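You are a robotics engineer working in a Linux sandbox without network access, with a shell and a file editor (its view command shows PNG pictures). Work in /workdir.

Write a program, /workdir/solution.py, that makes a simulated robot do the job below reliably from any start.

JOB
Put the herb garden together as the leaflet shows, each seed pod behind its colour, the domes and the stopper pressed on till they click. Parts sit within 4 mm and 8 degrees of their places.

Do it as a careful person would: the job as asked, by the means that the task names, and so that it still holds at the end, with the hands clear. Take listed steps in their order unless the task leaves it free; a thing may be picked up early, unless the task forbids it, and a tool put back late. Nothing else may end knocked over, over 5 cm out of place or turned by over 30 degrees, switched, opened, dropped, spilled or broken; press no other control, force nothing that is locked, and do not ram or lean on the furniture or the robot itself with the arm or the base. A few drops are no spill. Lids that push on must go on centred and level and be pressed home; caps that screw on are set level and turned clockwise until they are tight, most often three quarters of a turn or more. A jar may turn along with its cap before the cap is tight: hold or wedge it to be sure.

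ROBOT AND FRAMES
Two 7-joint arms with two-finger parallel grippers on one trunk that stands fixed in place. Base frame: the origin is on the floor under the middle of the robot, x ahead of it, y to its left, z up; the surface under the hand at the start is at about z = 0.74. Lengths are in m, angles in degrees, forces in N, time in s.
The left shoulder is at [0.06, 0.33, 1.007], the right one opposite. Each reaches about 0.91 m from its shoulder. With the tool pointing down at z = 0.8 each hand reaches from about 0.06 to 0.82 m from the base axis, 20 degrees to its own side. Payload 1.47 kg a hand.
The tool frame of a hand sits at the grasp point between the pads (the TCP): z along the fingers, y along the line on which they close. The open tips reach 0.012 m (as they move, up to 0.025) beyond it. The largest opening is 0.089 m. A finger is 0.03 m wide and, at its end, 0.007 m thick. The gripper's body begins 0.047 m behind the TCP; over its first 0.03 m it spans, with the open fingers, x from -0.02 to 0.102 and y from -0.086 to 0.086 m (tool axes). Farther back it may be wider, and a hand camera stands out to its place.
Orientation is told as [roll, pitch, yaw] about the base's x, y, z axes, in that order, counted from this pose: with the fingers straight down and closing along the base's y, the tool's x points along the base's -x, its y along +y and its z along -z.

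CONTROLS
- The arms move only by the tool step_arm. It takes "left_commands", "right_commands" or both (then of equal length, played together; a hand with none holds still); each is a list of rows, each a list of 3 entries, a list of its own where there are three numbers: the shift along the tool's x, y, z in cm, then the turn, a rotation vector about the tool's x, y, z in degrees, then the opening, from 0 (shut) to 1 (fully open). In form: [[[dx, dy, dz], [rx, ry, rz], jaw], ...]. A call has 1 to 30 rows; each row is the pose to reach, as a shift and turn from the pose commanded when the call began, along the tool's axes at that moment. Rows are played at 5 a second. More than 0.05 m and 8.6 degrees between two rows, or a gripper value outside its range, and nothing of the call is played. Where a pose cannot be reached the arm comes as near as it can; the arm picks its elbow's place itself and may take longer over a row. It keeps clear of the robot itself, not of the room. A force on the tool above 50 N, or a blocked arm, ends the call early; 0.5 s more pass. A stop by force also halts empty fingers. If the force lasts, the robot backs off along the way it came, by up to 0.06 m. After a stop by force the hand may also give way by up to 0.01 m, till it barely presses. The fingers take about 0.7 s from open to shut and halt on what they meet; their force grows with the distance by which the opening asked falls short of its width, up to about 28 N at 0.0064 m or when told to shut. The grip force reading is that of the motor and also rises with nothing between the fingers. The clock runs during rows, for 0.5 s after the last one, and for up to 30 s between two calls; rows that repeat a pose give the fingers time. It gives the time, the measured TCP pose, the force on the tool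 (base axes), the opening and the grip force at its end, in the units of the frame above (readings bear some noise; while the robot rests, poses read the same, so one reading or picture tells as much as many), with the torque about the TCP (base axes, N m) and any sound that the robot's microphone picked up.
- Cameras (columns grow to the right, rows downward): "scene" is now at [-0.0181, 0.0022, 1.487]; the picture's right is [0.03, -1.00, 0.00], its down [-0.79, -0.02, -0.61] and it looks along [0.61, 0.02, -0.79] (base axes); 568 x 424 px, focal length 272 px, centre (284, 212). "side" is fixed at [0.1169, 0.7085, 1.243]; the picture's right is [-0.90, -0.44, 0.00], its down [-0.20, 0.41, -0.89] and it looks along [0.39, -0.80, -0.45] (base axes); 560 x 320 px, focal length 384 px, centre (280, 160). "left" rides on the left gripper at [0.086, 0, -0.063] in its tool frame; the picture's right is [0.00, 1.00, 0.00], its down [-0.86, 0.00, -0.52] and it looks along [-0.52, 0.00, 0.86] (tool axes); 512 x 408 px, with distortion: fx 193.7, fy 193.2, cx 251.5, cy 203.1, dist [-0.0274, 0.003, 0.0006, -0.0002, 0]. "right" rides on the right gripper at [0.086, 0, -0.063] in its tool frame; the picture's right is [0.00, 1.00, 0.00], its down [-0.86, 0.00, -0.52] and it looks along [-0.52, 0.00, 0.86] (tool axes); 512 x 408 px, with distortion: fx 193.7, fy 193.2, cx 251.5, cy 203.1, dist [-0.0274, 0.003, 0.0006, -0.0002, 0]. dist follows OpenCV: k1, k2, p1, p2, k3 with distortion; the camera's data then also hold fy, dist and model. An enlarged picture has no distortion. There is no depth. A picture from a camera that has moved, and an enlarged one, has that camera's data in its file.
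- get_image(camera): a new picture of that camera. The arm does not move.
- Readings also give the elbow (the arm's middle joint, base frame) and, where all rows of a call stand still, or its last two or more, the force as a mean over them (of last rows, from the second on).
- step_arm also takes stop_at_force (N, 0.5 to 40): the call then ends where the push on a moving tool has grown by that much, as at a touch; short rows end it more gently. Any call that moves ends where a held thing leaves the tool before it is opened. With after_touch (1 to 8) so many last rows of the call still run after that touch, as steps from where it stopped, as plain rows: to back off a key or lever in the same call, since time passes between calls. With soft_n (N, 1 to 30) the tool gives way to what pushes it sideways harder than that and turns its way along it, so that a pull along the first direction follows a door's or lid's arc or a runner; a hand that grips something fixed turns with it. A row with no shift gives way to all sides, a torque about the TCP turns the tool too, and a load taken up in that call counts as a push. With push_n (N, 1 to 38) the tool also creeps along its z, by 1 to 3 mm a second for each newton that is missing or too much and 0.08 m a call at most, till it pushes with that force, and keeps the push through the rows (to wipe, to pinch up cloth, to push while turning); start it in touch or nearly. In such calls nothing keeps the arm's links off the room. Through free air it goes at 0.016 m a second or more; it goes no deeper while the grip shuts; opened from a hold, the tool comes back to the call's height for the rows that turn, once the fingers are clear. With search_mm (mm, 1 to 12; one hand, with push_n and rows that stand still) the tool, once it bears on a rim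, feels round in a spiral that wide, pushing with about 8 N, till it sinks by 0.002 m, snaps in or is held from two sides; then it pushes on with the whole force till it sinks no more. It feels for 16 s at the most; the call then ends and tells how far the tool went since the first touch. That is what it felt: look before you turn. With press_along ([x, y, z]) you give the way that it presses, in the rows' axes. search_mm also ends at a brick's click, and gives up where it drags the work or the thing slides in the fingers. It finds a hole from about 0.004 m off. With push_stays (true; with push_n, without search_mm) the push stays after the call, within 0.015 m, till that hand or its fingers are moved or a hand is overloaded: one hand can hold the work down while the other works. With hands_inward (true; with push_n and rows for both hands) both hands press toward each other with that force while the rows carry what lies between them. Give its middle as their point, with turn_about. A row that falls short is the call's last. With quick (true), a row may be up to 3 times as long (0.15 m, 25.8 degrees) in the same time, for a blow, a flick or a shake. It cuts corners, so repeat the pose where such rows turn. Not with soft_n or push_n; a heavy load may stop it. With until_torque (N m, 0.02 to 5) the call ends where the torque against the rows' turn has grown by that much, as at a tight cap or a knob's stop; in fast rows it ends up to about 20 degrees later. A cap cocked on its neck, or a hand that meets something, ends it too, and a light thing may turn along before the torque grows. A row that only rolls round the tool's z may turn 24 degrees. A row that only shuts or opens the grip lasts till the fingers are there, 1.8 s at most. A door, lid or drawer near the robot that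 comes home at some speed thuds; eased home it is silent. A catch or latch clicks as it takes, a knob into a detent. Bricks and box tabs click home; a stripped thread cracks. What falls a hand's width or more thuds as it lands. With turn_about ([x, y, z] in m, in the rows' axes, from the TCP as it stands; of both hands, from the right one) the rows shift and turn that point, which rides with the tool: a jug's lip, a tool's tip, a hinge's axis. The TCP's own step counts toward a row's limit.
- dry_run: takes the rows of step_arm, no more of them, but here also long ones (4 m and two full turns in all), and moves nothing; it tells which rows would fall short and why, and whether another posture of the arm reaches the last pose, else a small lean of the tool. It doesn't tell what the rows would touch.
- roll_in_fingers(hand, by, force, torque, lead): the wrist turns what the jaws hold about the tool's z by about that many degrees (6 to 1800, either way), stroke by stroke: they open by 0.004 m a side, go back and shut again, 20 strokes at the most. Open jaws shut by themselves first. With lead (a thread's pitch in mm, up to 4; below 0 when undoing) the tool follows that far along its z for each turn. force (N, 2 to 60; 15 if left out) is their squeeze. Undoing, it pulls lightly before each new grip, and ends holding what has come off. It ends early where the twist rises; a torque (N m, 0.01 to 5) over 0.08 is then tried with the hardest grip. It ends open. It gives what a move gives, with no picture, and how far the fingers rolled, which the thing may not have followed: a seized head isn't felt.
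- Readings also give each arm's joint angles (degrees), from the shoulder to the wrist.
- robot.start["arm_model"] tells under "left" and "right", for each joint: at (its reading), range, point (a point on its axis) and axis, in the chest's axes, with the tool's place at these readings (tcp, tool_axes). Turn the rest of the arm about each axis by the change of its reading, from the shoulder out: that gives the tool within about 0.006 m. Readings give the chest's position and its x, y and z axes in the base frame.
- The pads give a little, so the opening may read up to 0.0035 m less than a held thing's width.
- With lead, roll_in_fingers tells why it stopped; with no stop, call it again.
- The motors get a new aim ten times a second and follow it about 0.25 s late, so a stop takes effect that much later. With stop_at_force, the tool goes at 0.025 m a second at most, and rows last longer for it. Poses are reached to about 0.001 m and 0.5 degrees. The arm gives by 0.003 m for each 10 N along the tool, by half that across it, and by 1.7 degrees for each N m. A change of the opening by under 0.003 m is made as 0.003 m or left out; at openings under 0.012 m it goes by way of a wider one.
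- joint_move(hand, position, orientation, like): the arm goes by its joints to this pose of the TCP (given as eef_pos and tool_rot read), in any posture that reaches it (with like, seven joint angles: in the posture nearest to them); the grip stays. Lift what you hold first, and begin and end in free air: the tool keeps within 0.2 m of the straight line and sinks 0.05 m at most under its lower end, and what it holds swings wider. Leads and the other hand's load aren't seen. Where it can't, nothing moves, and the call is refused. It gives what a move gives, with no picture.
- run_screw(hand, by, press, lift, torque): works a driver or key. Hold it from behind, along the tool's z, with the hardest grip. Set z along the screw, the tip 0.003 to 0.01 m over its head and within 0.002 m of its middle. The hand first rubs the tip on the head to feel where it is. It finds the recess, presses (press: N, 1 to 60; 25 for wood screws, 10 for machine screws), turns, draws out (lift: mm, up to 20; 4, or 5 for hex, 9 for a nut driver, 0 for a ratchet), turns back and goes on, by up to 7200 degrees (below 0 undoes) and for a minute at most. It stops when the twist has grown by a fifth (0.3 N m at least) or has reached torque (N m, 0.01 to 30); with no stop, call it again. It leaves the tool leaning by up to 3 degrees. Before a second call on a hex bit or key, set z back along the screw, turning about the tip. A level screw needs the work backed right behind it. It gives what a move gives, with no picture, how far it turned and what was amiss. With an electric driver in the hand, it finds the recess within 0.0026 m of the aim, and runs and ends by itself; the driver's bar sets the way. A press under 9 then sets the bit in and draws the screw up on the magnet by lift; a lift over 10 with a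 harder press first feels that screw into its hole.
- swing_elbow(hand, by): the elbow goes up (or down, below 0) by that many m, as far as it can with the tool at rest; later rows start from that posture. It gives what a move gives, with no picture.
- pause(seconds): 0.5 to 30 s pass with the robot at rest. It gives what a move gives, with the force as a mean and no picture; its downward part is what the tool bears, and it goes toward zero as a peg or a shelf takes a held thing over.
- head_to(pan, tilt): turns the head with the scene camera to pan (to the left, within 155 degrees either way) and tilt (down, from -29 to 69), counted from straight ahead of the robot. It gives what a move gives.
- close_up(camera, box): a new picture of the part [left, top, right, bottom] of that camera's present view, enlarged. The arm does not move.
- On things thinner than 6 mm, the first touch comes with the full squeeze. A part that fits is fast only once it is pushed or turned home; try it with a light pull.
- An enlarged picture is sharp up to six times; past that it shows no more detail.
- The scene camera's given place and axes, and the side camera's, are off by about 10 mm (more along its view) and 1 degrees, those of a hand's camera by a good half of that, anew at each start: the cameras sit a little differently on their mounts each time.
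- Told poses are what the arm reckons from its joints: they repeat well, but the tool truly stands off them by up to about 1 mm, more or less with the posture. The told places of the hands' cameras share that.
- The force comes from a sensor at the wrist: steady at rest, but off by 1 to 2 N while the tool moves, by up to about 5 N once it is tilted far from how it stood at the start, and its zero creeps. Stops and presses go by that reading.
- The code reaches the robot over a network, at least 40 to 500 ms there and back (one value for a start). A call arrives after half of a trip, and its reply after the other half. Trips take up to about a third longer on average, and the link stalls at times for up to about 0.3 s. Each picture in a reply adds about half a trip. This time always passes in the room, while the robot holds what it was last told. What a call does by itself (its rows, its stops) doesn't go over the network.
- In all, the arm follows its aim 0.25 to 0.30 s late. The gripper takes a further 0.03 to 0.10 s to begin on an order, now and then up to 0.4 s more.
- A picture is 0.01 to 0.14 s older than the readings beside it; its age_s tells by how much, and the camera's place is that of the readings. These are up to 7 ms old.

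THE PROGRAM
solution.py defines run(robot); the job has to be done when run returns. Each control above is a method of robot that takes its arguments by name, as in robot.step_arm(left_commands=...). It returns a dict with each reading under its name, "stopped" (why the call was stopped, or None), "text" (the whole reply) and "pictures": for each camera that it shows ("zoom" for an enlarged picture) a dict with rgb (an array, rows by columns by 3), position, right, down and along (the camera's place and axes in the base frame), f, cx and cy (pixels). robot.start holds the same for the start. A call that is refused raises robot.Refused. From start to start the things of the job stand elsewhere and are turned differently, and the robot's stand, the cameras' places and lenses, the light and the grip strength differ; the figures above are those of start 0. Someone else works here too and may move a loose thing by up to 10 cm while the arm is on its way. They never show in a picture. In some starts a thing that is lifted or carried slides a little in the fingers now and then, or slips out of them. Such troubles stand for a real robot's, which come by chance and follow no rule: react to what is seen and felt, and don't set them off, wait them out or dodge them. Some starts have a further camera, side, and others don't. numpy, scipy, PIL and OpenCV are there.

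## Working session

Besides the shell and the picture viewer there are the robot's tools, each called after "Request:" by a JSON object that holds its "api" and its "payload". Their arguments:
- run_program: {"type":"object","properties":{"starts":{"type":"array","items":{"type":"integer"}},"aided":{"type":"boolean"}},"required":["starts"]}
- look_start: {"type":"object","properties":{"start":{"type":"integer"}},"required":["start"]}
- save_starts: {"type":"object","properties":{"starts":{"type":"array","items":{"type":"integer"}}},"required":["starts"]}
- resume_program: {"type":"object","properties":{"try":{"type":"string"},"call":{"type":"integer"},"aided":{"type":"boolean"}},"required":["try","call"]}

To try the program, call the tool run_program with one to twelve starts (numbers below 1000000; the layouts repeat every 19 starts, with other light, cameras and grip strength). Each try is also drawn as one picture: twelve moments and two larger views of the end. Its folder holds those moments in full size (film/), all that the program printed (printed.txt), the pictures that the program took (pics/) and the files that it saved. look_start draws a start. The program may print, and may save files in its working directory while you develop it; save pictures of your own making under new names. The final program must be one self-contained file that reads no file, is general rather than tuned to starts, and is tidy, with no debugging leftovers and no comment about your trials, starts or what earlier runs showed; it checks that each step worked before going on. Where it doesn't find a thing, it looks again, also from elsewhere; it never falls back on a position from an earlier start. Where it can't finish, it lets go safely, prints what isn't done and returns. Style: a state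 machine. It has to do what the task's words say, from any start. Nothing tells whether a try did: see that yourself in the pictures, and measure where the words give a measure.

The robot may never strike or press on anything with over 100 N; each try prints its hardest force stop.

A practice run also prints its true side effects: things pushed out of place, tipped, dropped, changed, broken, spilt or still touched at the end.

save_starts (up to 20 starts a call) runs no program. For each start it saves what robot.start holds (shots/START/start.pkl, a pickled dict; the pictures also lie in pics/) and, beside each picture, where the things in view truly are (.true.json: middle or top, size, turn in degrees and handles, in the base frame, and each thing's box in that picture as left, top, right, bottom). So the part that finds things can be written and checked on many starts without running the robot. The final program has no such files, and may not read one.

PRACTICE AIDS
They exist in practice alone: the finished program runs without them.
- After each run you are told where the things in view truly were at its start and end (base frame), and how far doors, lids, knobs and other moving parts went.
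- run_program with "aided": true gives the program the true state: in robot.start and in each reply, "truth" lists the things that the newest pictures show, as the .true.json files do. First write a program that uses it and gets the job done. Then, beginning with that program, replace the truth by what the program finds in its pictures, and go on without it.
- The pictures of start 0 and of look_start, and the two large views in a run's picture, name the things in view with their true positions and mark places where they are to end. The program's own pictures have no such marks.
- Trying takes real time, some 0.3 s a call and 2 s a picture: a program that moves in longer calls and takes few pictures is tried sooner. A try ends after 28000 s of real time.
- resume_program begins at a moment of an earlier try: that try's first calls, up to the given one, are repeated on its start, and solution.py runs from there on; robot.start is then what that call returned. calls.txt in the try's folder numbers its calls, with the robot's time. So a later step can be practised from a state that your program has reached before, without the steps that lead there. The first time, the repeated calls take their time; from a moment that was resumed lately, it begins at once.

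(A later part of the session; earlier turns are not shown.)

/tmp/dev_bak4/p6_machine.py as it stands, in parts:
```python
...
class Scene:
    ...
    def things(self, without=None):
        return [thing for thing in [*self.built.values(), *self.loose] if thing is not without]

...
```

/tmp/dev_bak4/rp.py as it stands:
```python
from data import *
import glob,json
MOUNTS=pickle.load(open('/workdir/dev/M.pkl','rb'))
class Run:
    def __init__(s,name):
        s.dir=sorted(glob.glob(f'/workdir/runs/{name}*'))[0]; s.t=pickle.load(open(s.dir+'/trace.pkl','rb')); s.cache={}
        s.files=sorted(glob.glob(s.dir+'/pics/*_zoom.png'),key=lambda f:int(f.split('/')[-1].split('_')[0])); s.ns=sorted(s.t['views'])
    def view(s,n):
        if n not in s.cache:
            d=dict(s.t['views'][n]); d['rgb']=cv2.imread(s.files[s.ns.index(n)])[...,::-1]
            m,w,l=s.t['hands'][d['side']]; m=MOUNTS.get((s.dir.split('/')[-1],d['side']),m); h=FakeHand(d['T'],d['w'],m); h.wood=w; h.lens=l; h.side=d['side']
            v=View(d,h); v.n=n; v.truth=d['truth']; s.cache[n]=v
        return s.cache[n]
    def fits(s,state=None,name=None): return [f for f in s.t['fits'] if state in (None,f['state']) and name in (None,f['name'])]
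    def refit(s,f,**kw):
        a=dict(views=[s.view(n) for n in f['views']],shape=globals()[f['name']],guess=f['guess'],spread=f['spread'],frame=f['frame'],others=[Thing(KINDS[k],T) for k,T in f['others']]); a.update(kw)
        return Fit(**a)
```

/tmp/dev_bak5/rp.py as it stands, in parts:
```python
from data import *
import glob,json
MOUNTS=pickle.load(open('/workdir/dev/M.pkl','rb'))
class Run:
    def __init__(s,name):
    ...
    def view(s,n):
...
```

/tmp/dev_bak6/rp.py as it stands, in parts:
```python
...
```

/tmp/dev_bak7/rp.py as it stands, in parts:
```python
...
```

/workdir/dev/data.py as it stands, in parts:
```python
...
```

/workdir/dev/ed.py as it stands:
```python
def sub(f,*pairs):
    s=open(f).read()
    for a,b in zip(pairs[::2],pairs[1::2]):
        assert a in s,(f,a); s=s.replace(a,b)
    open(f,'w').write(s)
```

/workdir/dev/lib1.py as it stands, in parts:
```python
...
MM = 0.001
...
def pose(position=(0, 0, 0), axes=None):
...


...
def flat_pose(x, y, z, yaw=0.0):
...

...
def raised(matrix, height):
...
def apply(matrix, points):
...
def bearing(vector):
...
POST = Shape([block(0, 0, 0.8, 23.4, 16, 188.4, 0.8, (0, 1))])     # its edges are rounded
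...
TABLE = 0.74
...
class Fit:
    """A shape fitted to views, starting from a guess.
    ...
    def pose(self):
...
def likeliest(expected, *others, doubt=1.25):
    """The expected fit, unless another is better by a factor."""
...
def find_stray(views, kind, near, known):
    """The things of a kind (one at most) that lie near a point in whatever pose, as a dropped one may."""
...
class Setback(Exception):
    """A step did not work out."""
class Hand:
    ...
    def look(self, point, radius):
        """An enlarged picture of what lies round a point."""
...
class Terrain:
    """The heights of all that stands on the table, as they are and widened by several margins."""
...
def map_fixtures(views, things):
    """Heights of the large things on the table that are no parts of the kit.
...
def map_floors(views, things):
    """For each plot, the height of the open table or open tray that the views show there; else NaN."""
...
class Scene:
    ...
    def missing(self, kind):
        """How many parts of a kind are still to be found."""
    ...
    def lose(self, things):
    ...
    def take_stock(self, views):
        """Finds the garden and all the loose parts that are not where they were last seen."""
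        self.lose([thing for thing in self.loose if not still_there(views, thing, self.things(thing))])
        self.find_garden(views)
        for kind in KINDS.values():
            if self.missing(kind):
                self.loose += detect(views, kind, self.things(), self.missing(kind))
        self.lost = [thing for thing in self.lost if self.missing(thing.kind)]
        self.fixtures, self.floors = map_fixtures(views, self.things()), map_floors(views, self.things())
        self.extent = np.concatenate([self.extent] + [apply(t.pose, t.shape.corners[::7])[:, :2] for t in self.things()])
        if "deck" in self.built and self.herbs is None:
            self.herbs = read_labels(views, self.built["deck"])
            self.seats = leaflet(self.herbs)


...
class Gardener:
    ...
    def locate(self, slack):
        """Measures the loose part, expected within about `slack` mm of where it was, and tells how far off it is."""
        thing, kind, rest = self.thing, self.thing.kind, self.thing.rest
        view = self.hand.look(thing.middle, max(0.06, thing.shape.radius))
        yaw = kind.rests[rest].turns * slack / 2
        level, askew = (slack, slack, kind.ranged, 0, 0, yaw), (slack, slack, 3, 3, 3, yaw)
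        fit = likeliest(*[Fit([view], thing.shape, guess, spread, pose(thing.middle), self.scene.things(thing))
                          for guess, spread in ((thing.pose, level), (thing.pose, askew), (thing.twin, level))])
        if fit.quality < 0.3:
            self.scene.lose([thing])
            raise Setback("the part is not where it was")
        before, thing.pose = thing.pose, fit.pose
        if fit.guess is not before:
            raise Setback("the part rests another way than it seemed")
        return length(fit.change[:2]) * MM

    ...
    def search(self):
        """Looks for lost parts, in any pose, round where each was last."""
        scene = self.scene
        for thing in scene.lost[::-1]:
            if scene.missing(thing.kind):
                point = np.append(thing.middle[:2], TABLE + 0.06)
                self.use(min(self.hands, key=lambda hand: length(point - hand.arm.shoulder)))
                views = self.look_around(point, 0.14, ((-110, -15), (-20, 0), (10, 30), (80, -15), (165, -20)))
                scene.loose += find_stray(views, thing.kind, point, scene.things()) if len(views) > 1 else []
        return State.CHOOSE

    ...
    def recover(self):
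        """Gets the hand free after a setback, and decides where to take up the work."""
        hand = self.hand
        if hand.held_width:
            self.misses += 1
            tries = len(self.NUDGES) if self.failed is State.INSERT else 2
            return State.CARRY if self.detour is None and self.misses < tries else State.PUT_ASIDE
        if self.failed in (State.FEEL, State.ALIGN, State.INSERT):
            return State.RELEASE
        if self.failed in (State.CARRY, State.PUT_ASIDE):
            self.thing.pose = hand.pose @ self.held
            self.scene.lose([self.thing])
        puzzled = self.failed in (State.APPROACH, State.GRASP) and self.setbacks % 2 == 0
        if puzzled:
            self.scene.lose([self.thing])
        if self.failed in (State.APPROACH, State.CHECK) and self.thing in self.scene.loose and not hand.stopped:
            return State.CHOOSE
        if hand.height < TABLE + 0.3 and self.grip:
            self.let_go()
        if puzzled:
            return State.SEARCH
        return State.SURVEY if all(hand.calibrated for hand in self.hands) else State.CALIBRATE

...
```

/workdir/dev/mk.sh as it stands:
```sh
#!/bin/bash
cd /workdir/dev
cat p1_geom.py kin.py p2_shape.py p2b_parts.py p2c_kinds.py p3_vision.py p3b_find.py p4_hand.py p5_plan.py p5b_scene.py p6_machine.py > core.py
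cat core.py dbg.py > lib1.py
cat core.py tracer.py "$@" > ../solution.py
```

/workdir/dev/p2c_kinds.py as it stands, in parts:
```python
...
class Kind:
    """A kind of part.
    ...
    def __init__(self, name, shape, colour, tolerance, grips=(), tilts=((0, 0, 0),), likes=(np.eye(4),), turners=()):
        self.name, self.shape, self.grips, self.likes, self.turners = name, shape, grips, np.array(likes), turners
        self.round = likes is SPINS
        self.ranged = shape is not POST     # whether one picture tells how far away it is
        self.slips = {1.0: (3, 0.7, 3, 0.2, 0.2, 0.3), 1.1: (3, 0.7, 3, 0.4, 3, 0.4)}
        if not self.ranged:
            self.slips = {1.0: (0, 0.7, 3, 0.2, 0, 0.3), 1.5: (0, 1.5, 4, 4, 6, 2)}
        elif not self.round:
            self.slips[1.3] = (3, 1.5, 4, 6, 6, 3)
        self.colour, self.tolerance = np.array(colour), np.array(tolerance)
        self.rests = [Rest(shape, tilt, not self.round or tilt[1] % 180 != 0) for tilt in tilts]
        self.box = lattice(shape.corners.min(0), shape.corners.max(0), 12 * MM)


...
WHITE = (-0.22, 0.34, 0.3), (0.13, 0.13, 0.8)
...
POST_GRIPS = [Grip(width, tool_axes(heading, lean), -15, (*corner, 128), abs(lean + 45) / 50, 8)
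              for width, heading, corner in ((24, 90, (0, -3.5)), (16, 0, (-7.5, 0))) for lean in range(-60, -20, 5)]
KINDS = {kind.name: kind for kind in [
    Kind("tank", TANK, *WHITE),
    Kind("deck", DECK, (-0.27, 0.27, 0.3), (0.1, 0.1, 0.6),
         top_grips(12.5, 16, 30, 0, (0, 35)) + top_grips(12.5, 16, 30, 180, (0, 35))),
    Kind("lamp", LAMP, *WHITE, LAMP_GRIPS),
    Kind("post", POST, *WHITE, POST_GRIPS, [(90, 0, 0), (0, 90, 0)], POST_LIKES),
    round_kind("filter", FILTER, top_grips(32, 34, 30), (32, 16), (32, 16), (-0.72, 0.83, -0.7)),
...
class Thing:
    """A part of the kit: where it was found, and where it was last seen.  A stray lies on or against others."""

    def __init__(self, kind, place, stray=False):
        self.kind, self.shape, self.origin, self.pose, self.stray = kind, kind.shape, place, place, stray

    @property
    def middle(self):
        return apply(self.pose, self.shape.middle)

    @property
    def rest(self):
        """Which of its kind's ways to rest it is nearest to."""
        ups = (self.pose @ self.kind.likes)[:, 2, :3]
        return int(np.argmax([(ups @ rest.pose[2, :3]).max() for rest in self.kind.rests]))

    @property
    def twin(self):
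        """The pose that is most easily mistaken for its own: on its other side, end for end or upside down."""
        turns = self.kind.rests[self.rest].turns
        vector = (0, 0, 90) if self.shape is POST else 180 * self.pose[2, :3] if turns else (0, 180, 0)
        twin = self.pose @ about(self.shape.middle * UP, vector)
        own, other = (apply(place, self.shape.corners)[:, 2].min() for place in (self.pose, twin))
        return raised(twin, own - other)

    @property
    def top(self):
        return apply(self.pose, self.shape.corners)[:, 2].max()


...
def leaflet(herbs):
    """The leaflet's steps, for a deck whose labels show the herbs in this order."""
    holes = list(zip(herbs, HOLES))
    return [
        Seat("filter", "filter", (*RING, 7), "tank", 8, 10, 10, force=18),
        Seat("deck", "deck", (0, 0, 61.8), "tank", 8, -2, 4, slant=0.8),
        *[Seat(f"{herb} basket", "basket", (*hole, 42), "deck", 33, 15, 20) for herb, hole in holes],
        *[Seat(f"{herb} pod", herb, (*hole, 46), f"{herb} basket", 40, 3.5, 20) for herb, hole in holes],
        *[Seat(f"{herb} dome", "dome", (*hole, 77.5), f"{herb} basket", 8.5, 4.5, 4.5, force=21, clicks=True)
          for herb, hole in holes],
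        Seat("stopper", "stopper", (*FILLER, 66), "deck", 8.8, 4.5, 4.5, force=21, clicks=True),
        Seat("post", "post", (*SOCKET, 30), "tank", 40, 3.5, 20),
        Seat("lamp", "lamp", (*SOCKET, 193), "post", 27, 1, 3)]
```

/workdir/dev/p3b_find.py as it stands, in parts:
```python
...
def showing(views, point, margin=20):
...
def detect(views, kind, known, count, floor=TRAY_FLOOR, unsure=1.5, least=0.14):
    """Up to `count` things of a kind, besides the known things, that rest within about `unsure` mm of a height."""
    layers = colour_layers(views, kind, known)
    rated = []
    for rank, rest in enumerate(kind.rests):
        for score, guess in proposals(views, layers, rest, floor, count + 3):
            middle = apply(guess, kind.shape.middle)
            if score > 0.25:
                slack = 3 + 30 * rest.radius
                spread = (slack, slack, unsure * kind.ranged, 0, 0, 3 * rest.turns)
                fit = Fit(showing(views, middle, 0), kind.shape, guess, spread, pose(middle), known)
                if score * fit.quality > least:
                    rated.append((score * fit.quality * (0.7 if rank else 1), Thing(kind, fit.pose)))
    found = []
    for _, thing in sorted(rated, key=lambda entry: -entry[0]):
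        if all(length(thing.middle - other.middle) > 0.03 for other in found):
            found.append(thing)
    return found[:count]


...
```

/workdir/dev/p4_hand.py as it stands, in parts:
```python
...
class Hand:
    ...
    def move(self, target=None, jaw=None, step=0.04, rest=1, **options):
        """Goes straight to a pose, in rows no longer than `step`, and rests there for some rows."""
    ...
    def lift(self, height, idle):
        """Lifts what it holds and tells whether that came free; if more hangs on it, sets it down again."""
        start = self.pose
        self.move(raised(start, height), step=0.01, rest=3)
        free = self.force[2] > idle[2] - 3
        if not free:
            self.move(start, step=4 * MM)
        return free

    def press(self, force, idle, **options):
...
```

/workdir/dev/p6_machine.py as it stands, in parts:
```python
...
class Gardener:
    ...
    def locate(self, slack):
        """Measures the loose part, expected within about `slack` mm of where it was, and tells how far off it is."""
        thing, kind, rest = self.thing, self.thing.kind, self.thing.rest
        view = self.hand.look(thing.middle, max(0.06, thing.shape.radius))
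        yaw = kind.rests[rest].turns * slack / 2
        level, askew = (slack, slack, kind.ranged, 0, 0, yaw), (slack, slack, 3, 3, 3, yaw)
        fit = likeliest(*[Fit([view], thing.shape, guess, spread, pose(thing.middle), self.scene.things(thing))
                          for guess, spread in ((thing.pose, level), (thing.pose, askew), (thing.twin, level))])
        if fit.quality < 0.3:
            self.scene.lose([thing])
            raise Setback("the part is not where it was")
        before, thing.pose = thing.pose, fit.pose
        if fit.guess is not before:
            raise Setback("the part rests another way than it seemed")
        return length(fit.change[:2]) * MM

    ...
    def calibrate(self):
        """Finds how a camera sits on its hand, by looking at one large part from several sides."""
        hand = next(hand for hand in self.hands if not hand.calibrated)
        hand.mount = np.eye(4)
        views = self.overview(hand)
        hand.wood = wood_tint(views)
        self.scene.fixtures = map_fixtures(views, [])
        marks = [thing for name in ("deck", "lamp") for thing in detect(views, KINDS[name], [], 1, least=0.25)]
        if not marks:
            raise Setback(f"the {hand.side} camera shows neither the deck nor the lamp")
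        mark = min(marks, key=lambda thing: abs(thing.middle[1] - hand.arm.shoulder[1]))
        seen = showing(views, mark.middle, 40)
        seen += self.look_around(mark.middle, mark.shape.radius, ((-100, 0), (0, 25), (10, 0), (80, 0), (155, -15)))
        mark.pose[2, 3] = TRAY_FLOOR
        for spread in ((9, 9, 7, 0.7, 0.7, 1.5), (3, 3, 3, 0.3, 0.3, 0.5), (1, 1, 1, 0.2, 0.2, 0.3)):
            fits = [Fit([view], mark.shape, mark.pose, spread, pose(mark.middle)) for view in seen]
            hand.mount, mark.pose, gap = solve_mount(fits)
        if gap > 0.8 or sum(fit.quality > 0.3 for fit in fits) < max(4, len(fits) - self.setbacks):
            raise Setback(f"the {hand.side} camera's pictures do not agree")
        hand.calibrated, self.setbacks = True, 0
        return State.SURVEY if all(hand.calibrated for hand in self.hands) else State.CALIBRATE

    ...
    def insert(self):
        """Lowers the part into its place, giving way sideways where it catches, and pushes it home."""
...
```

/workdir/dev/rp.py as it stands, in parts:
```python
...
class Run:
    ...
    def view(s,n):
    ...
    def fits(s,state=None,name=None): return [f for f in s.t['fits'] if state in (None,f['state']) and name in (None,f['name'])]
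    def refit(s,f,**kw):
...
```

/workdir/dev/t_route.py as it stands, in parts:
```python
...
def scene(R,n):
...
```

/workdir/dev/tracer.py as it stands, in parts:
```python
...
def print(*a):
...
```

View /tmp/m.jpg

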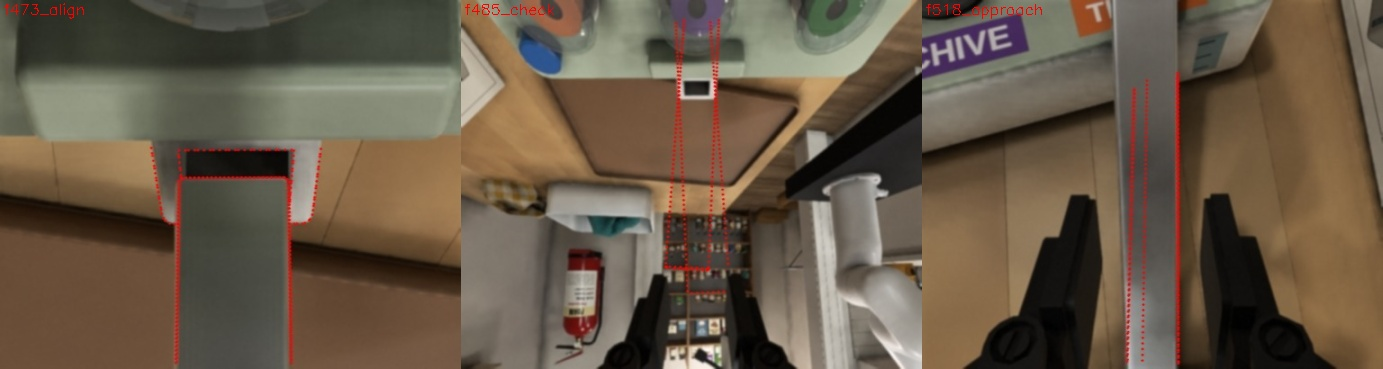

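```bash
cd /workdir/dev; awk '/== deck/{f=1} /== basil basket/{f=0} f' ../runs/035_start48/log.txt | grep -v "survey  " | cut -c1-250; sed -n 128,140p ../runs/035_start48/calls.txt; python - <<'EOF'
from rp import *
R=Run('035_start48')
for n in R.ns:
    if 115<n<175: print(n,R.t['views'][n]['state'],[(x['centre'],x['tilt'],x['yaw']) for x in R.t['views'][n]['truth'] if 'deck' in x['name']])
EOF
for s in 45 50; do awk '/== lamp/{f=1} f' ../runs/035_start$s/log.txt | grep -v "approach\|grasp\|align" | cut -c1-150; done
```

```text
  == deck left at [523.8  167.62 760.38] heading -3 lean 0
    130 approach DECK    q0.85 n397 d[ 0.03 -0.49 -0.9   0.    0.   -0.01]
    130 approach DECK    q0.86 n396 d[ 0.03 -0.54 -0.8   0.24 -0.   -0.02]
    130 approach DECK    q0.44 n391 d[-0.09 -0.43 -0.79  0.    0.   -0.03]
    132 grasp    lower False -> 0.5 F[-0.1 -0.3  0.1]
    133 grasp    DECK    q0.80 n312 d[ 0.12 -0.16 -0.43  0.   -0.   -0.04]
    133 grasp    DECK    q0.81 n312 d[ 0.15 -0.33 -0.32  0.3   0.01 -0.02]
    133 grasp    DECK    q0.42 n316 d[ 0.09 -0.1  -0.49 -0.    0.   -0.05]
call 135 step_arm heard None stopped stopped in row 5 (left hand): the held thing left the tool; the commanded pose is now the measured one
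deck: the part slipped out of the fingers
[135 265s cpu58] recover
[137 268s cpu58] survey
    stock tank[525 -77 775]t0 deck[524 167 759]t0 lamp[ 550 -405  762]t0 post[ 522 -498  752]t90 basket[567 299 766]t0 basket[492 302 766]t0 basket[416 306 766]t0 basil[ 398 -417  772]t0 chive[ 396 -292  772]t0 thyme[ 397 -354  772]t0 stopper[ 469 -4
[151 288s cpu65] choose
  == deck right at [523.95 166.97 759.05] heading 177 lean -20
    154 approach DECK    q0.85 n418 d[ 0.55  0.2   0.27  0.    0.   -0.31]
    154 approach DECK    q0.85 n417 d[ 0.55  0.19  0.31  0.07  0.04 -0.33]
    154 approach DECK    q0.44 n400 d[ 0.22  0.32  0.22  0.    0.   -0.32]
    156 grasp    lower False -> -0.2 F[ 0.7 -0.9  0.3]
    157 grasp    DECK    q0.82 n345 d[ 0.01  0.08 -0.08  0.    0.    0.02]
    157 grasp    DECK    q0.82 n346 d[ 0.    0.19 -0.12 -0.16 -0.02  0.06]
    157 grasp    DECK    q0.36 n302 d[ 0.96  4.95 -1.81  0.    0.    0.23]
    159 grasp    lift True dF[ 0.2  0.2 -1.5]
    call 159 width 12.9
    call 162 place heading -170 lean -20 [  29.    0.   -1.  137.  -14.   24. -149.]
    163 align    DECK    q0.73 n339 d[-0.19 -0.02  0.32  0.1   0.05 -0.11]
    163 align    DECK    q0.74 n339 d[-0.17 -0.1   0.26  0.18  0.06 -0.09]
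    163 align    DECK    q0.72 n343 d[-0.15 -0.13  0.25  0.21  0.07 -0.08]
    163 align    TANK    q0.75 n105 d[ 1.52  2.15 -0.38  0.    0.   -0.1 ]
    166 align    DECK    q0.77 n350 d[-0.05 -0.16 -0.51  0.04  0.02  0.09]
    166 align    DECK    q0.77 n351 d[-0.04 -0.19 -0.53  0.06  0.03  0.1 ]
    166 align    DECK    q0.77 n348 d[-0.05 -0.18 -0.53  0.06  0.03  0.1 ]
    166 align    TANK    q0.83 n70 d[ 0.9   0.61  0.22  0.    0.   -0.06]
    168 align    DECK    q0.75 n353 d[ 0.01 -0.1   0.11  0.01  0.02  0.02]
    168 align    DECK    q0.76 n354 d[ 0.02 -0.13  0.08  0.04  0.03  0.02]
    168 align    DECK    q0.76 n354 d[ 0.03 -0.15  0.08  0.06  0.03  0.03]
    168 align    TANK    q0.76 n134 d[ 1.07  0.75  0.11  0.    0.   -0.04]
    170 insert   lower True -> 6.4 F[ 0.3 -0.7  1.4]
    172 insert   press 5 idle[ 0.7 -0.9 -0.8] moved[-0.4 -0.3 -0.1] F[ 0.6 -0.9 -0.5]
    175 check    DECK    q0.74 n338 d[ 0.39 -0.06 -0.18  0.32  0.07 -0.15]
    175 check    DECK    q0.74 n337 d[ 0.39 -0.06 -0.19  0.32  0.06 -0.15]
[175 336s cpu69] survey
    stock tank[526 -77 775]t0 lamp[ 550 -405  762]t0 post[ 522 -498  752]t90 basket[567 299 766]t0 basket[492 302 766]t0 basket[416 306 766]t0 basil[ 398 -417  772]t0 chive[ 396 -292  772]t0 thyme[ 397 -354  772]t0 stopper[ 469 -444  755]t0 dome[ 656
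[189 358s cpu74] choose
128 254.6 s joint_move
129 256.2 s step_arm
130 256.4 s close_up
131 258.0 s step_arm
132 261.1 s step_arm
133 261.4 s close_up
134 263.4 s step_arm
135 265.0 s step_arm
136 266.3 s step_arm
137 268.1 s step_arm
138 270.5 s joint_move
139 272.4 s step_arm
140 272.7 s close_up
119 check [([0.523, 0.168, 0.76], 0, -3.0)]
127 check [([0.523, 0.168, 0.76], 0, -3.0)]
130 approach [([0.523, 0.168, 0.76], 0, -3.0)]
133 grasp [([0.523, 0.168, 0.76], 0, -3.0)]
140 survey [([0.523, 0.168, 0.76], 0, -3.0)]
143 survey [([0.523, 0.168, 0.76], 0, -3.0)]
148 survey [([0.523, 0.168, 0.76], 0, -3.0)]
151 survey [([0.523, 0.168, 0.76], 0, -3.0)]
154 approach [([0.523, 0.168, 0.76], 0, -3.0)]
157 grasp [([0.523, 0.168, 0.76], 0, -3.0)]
163 align [([0.505, -0.14, 0.861], 0, 10.0)]
166 align [([0.529, -0.088, 0.831], 0, 10.0)]
168 align [([0.527, -0.09, 0.831], 0, 10.0)]
  == lamp right at [ 593.54 -298.53  761.36] heading 0 lean 0
    call 400 width 27.2
    call 403 place heading -3 lean -0 [28. 28. -0. 68.  0. 84. 31.]
    409 insert   lower True -> 15.9 F[-1.2 -0.3 -0.6]
    411 insert   press 5 idle[-0.8 -0.3 -0.7] moved[ 0.1  0.4 -2.7] F[-2.  -0.3  0.7]
    412 insert   lower True -> 12.8 F[-1.6 -0.5  0.1]
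    414 insert   press 5 idle[-0.8 -0.3 -0.7] moved[ 0.1  0.3 -4.7] F[-1.2 -0.3  0.6]
    415 insert   lower True -> 7.9 F[-1.4 -0.1  0.7]
    418 check    LAMP    q0.79 n177 d[-0.5   2.21  0.33 -1.46 -0.67 -0.08]
    418 check    LAMP    q0.79 n178 d[-0.24  2.15  0.88 -1.76 -0.7  -0.12]
[418 643s cpu98] choose
[418 643s cpu98] finish
The herb garden is put together.
  == lamp right at [ 535.47 -282.21  762.35] heading -0 lean 0
    call 388 width 26.9
    call 391 place heading -170 lean -0 [  38.   27.    3.   69.   -1.   84. -148.]
    401 insert   lower True -> 9.6 F[ 0.7  0.2 -2.1]
    403 insert   press 5 idle[-0.1  0.  -1.1] moved[-0.5 -0.5 -3.5] F[ 1.5  0.5 -0.8]
    406 check    LAMP    q0.80 n173 d[-0.86 -1.74 -0.35  1.57  1.75  0.36]
    406 check    LAMP    q0.80 n173 d[-0.88 -1.76 -0.31  1.62  1.77  0.37]
[406 683s cpu98] choose
[406 683s cpu98] finish
The herb garden is put together.
```

```bash
cd /workdir/dev; cat > /tmp/ed3.py <<'EOF'
import sys; sys.path.insert(0,'/workdir/dev')
from ed import sub
sub('p6_machine.py','''        yaw = kind.rests[rest].turns * slack / 2
        level, askew = (slack, slack, kind.ranged, 0, 0, yaw), (slack, slack, 3, 3, 3, yaw)
        fit = likeliest(*[Fit([view], thing.shape, guess, spread, pose(thing.middle), self.scene.things(thing))
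                          for guess, spread in ((thing.pose, level), (thing.pose, askew), (thing.twin, level))])
''','''        yaw, play = kind.rests[rest].turns * slack / 2, 3 * kind.ranged
        level, askew = ((kind.stretch * slack, slack, *free, yaw) for free in ((play / 3, 0, 0), (play, play, play)))
        fit = likeliest(*[Fit([view], thing.shape, guess, spread, thing.frame, self.scene.things(thing))
                          for guess, spread in ((thing.pose, level), (thing.pose, askew), (thing.twin, level))])
''','''        self.scene.fixtures = map_fixtures(views, [])
        marks = [thing for name in ("deck", "lamp") for thing in detect(views, KINDS[name], [], 1, least=0.25)]
''','''        marks = [thing for name in ("deck", "lamp") for thing in detect(views, KINDS[name], [], 1, least=0.25)]
        self.scene.fixtures = map_fixtures(views, marks)
''')
sub('p2c_kinds.py','''        self.ranged = shape is not POST     # whether one picture tells how far away it is
''','''        self.ranged = shape is not POST             # whether one picture tells how far away it is
        self.stretch = 4 if shape is POST else 1    # how much less sure its place is along its length
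''','''    @property
    def rest(self):
''','''    @property
    def frame(self):
        """A level frame in its middle, with x along its axis if it lies."""
        return flat_pose(*self.middle, bearing(self.pose[:3, 2]))

    @property
    def rest(self):
''','''    Kind("post", POST, *WHITE, POST_GRIPS,''','''    Kind("post", POST, (-0.22, 0.34, -0.1), (0.13, 0.13, 1.2), POST_GRIPS,''',
'''"tank", 40, 3.5, 20)''','''"tank", 40, 3.5, 30)''')
sub('p3b_find.py','''            middle = apply(guess, kind.shape.middle)
            if score > 0.25:
                slack = 3 + 30 * rest.radius
                spread = (slack, slack, unsure * kind.ranged, 0, 0, 3 * rest.turns)
                fit = Fit(showing(views, middle, 0), kind.shape, guess, spread, pose(middle), known)
''','''            if score > 0.25:
                slack, frame = 3 + 30 * rest.radius, Thing(kind, guess).frame
                spread = (kind.stretch * slack, slack, unsure * kind.ranged, 0, 0, 3 * rest.turns)
                fit = Fit(showing(views, frame[:3, 3], 0), kind.shape, guess, spread, frame, known)
''')
sub('p4_hand.py','''        """Lifts what it holds and tells whether that came free; if more hangs on it, sets it down again."""
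        start = self.pose
        self.move(raised(start, height), step=0.01, rest=3)
        free = self.force[2] > idle[2] - 3
        if not free:
            self.move(start, step=4 * MM)
        return free
''','''        """Lifts what it holds, unless a short pull shows that more hangs on it; tells whether it did."""
        start = self.pose
        self.move(raised(start, 6 * MM), step=4 * MM, rest=3)
        free = self.force[2] > idle[2] - 3
        self.move(raised(start, height * free), step=0.01, rest=0)
        return free
''')
EOF
python /tmp/ed3.py; ./mk.sh; cat > t_post.py <<'EOF'
from rp import *
np.set_printoptions(precision=1,suppress=True,linewidth=200)
kind=KINDS['post']
for name in sys.argv[1:]:
    R=Run(name); ns=[n for n in R.ns if R.t['views'][n]['state']=='survey']
    groups=[]
    for n in ns:
        if groups and n-groups[-1][-1]<9: groups[-1].append(n)
        else: groups.append([n])
    V=[R.view(n) for n in groups[0]]
    sc=R.t['scenes'][min(R.t['scenes'])]
    known=[Thing(KINDS[k],T) for k,T in list(sc['built'].values())+sc['loose'] if k in('tank','deck','lamp')]
    r=detect(V,kind,known,1)
    tr=[x for v in V for x in v.truth if 'post' in x['name']][0]
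    out=['%s rest%d'%((r[0].middle-tr['centre'])*1000,r[0].rest) if r else None]
    for f in R.fits(None,'POST'):
        if f['state'] in('approach','grasp') and f['spread'][3]==0 and len(out)<3 and f['n'] not in [o[0] for o in out[1:]]:
            th=Thing(kind,f['guess']); s=f['spread'][1]; qs=[]
            for guess in (th.pose,th.twin):
                g=R.refit(f,guess=guess,spread=(4*s,s,0,0,0,s/2),frame=th.frame); qs.append(g)
            t2=[x for x in R.t['views'][f['n']]['truth'] if 'post' in x['name']][0]
            out.append((f['n'],'q%.2f tw%.2f %s'%(qs[0].quality,qs[1].quality,(apply(qs[0].pose,POST.middle)-t2['centre'])*1000)))
    print(name,*out)
EOF
python t_post.py 035_start38 035_start44 035_start45 035_start47 035_start48 035_start50 035_start54 035_start56 034_start3 034_start4 034_start5 029_start14 029_start20 029_start27 029_start30 029_start34 029_start36 029_start40
```

```text
035_start38 [ 0.8 -1.4  0. ] rest0 (397, 'q0.72 tw0.56 [-0.2  0.3 -0. ]') (400, 'q0.75 tw0.44 [-1.9 -0.2  0.9]')
035_start44 [ 0.4 -0.7 -0. ] rest0 (376, 'q0.82 tw0.52 [-1.5  0.8  0. ]') (379, 'q0.81 tw0.45 [-1.8  0.9  0. ]')
035_start45 [-0.6 -0.5  0. ] rest0 (367, 'q0.84 tw0.61 [ 1.4 -0.3  0. ]') (370, 'q0.74 tw0.51 [ 1.9 -0.2 -0. ]')
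035_start47 [-0.   0.7  0. ] rest0 (363, 'q0.79 tw0.55 [ 1.2  0.4 -0. ]') (366, 'q0.84 tw0.53 [1.7 0.5 0. ]')
035_start48 [-0.1 -1.1  0. ] rest0 (425, 'q0.66 tw0.57 [-1.2 -0.   0. ]') (428, 'q0.85 tw0.50 [ 0.1 -0.   4.7]')
035_start50 [-0.8  0.2  0. ] rest0 (357, 'q0.79 tw0.55 [-0.8 -1.3  0. ]') (360, 'q0.73 tw0.46 [-0.1 -1.   0. ]')
035_start54 [-1.   0.4  0. ] rest0 (383, 'q0.80 tw0.54 [-1.   0.1  0. ]') (386, 'q0.79 tw0.51 [ 1.  -0.2  0. ]')
035_start56 [-0.4 -1.3  0. ] rest0 (364, 'q0.84 tw0.55 [ 1.4 -1.   0. ]') (367, 'q0.82 tw0.54 [ 2.1 -0.9  0. ]')
034_start3 [-0.6  0.5  0. ] rest0 (496, 'q0.86 tw0.51 [1.1 0.5 0. ]') (499, 'q0.72 tw0.48 [ 1.3  0.3 -0. ]')
034_start4 [-0.6  0.   0. ] rest0 (603, 'q0.84 tw0.53 [ 1.4 -0.   0. ]') (606, 'q0.76 tw0.54 [ 2.1 -0.2  0. ]')
034_start5 [ 0.3 -0.1  0. ] rest0 (604, 'q0.82 tw0.47 [1.5 0.2 0. ]') (607, 'q0.74 tw0.46 [1.9 0.3 0. ]')
029_start14 [-0.5  0.5  0. ] rest0 (388, 'q0.88 tw0.56 [ 2.3 -0.3  0. ]') (391, 'q0.74 tw0.43 [ 2.8 -0.1 -0. ]')
029_start20 [ 0.5 -0.8  0. ] rest0 (338, 'q0.92 tw0.51 [ 0.3 -1.1 -0. ]') (341, 'q0.79 tw0.46 [ 0.6 -0.9  0. ]')
029_start27 [ 0.  -1.2  0. ] rest0 (359, 'q0.82 tw0.50 [-5.1 -1.7 -0. ]') (362, 'q0.77 tw0.50 [-4.2 -1.4 -0. ]')
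029_start30 [ 0.5 -0.3  0. ] rest0 (360, 'q0.83 tw0.56 [ 2.3 -0.3  0. ]') (363, 'q0.80 tw0.53 [ 2.6 -0.1  0. ]')
029_start34 [-0.7  0.5 -0. ] rest0 (371, 'q0.85 tw0.56 [ 0.9  0.8 -0. ]') (374, 'q0.81 tw0.51 [1.2 0.6 0. ]')
029_start36 [-0.6  0.2 -0. ] rest0 (376, 'q0.87 tw0.56 [ 1. -0.  0.]') (379, 'q0.77 tw0.45 [ 1.2 -0.1  0. ]')
029_start40 [-1.1  0.   0. ] rest0 (375, 'q0.81 tw0.57 [-0.3 -0.8  0. ]') (378, 'q0.82 tw0.54 [ 0.1 -0.8  0. ]')
```

```bash
cd /workdir/dev; cat > /tmp/ed4.py <<'EOF'
import sys; sys.path.insert(0,'/workdir/dev')
from ed import sub
sub('p5b_scene.py','''        """Finds the garden and all the loose parts that are not where they were last seen."""
''','''        """Finds the garden and the loose parts that are not where they were; fallen ones need a closer look."""
''','''        for kind in KINDS.values():
            if self.missing(kind):
                self.loose += detect(views, kind, self.things(), self.missing(kind))
        self.lost = [thing for thing in self.lost if self.missing(thing.kind)]
        self.fixtures, self.floors = map_fixtures(views, self.things()), map_floors(views, self.things())
        self.extent = np.concatenate([self.extent] + [apply(t.pose, t.shape.corners[::7])[:, :2] for t in self.things()])
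''','''        known, fallen = len(self.loose), [thing.kind for thing in self.lost if thing.stray]
        for kind in filter(self.missing, KINDS.values()):
            self.loose += detect(views, kind, self.things(), self.missing(kind))
        self.fixtures, self.floors = map_fixtures(views, self.things()), map_floors(views, self.things())
        self.extent = np.vstack([self.extent] + [apply(t.pose, t.shape.corners[::7])[:, :2] for t in self.things()])
        self.lose([thing for thing in self.loose[known:] if thing.kind in fallen])
        self.lost = [thing for thing in self.lost if self.missing(thing.kind)]
''')
sub('p6_machine.py','''        for thing in scene.lost[::-1]:
            if scene.missing(thing.kind):
''','''        for thing in scene.lost[::-1]:
            thing.stray = False
            if scene.missing(thing.kind):
''','''                scene.loose += find_stray(views, thing.kind, point, scene.things()) if len(views) > 1 else []
''','''                found = find_stray(views, thing.kind, point, scene.things()) if len(views) > 1 else []
                scene.fixtures[Terrain(0, found).widened[-1] > TABLE + MM] = 0
                scene.loose += found
''','''            self.thing.pose = hand.pose @ self.held
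''','''            self.thing.pose, self.thing.stray = hand.pose @ self.held, True
''','''            scene.lose([thing])
            raise Setback("the part is not in its place")
''','''            thing.stray = True
            scene.lose([thing])
            raise Setback("the part is not in its place")
''')
EOF
python /tmp/ed4.py; ./mk.sh; grep -n "fixtures" p*.py | cut -c1-170; cd ..; python - <<'EOF'
import sys; sys.path.insert(0,'dev')
from lib1 import *
f=np.ones(Terrain.SIZE,np.float32); f[Terrain(0,[]).widened[-1]>TABLE+MM]=0; print(f.mean())
f[Terrain(0,[Thing(KINDS['lamp'],pose((0.5,0,0.75)))]).widened[-1]>TABLE+MM]=0; print(f.mean())
EOF
```

```text
p5_plan.py:24:    def __init__(self, fixtures, things):
p5_plan.py:29:        self.heights = np.maximum(heights, fixtures)
p5_plan.py:52:def map_fixtures(views, things):
p5b_scene.py:12:        self.fixtures, self.floors = np.full(Terrain.SIZE, TABLE + 0.15, np.float32), None
p5b_scene.py:20:        return Terrain(self.fixtures, self.things(*without))
p5b_scene.py:82:        self.fixtures, self.floors = map_fixtures(views, self.things()), map_floors(views, self.things())
p6_machine.py:223:        self.scene.fixtures = map_fixtures(views, marks)
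p6_machine.py:254:                scene.fixtures[Terrain(0, found).widened[-1] > TABLE + MM] = 0
1.0
0.9834921
```

```bash
cd /workdir/dev && ls && cat mk.sh && wc -l core.py ../solution.py
```

```text
M.pkl
arm0.py
base0.py
c1.py
core.py
data.py
dbg.py
dbg1.py
drops.py
e1.py
e10.py
e11.py
e12.py
e13.py
e14.py
e15.py
e16.py
e17.py
e18.py
e19.py
e2.py
e20.py
e21.py
e22.py
e23.py
e24.py
e25.py
e3.py
e4.py
e5.py
e6.py
e7.py
e8.py
e9.py
ed.py
g1.py
kin.py
lib0.py
lib1.py
m1.py
m2.py
m3.py
m4.py
m5.py
m6.py
m7.py
m8.py
meas.py
mk.sh
mont.py
p1_geom.py
p2_shape.py
p2b_parts.py
p2c_kinds.py
p3_vision.py
p3b_find.py
p4_hand.py
p5_plan.py
p5b_scene.py
p6_machine.py
r1.py
r2.py
r3.py
r4.py
r5.py
r6.py
r7.py
resume.py
rp.py
t.py
t1.py
t_cal.py
t_det.py
t_det2.py
t_find.py
t_garden.py
t_lab.py
t_lab2.py
t_mask.py
t_plan.py
t_pods.py
t_post.py
t_r32.py
t_reach.py
t_reach14.py
t_reach14b.py
t_route.py
t_stray.py
t_stray_view.py
t_terr.py
tracer.py
truth0.pkl
vw0.py
x1.py
x2.py
x_flange.py
x_gather.py
x_inject.py
#!/bin/bash
cd /workdir/dev
cat p1_geom.py kin.py p2_shape.py p2b_parts.py p2c_kinds.py p3_vision.py p3b_find.py p4_hand.py p5_plan.py p5b_scene.py p6_machine.py > core.py
cat core.py dbg.py > lib1.py
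cat core.py tracer.py "$@" > ../solution.py
  1731 core.py
  1822 ../solution.py
  3553 total
```

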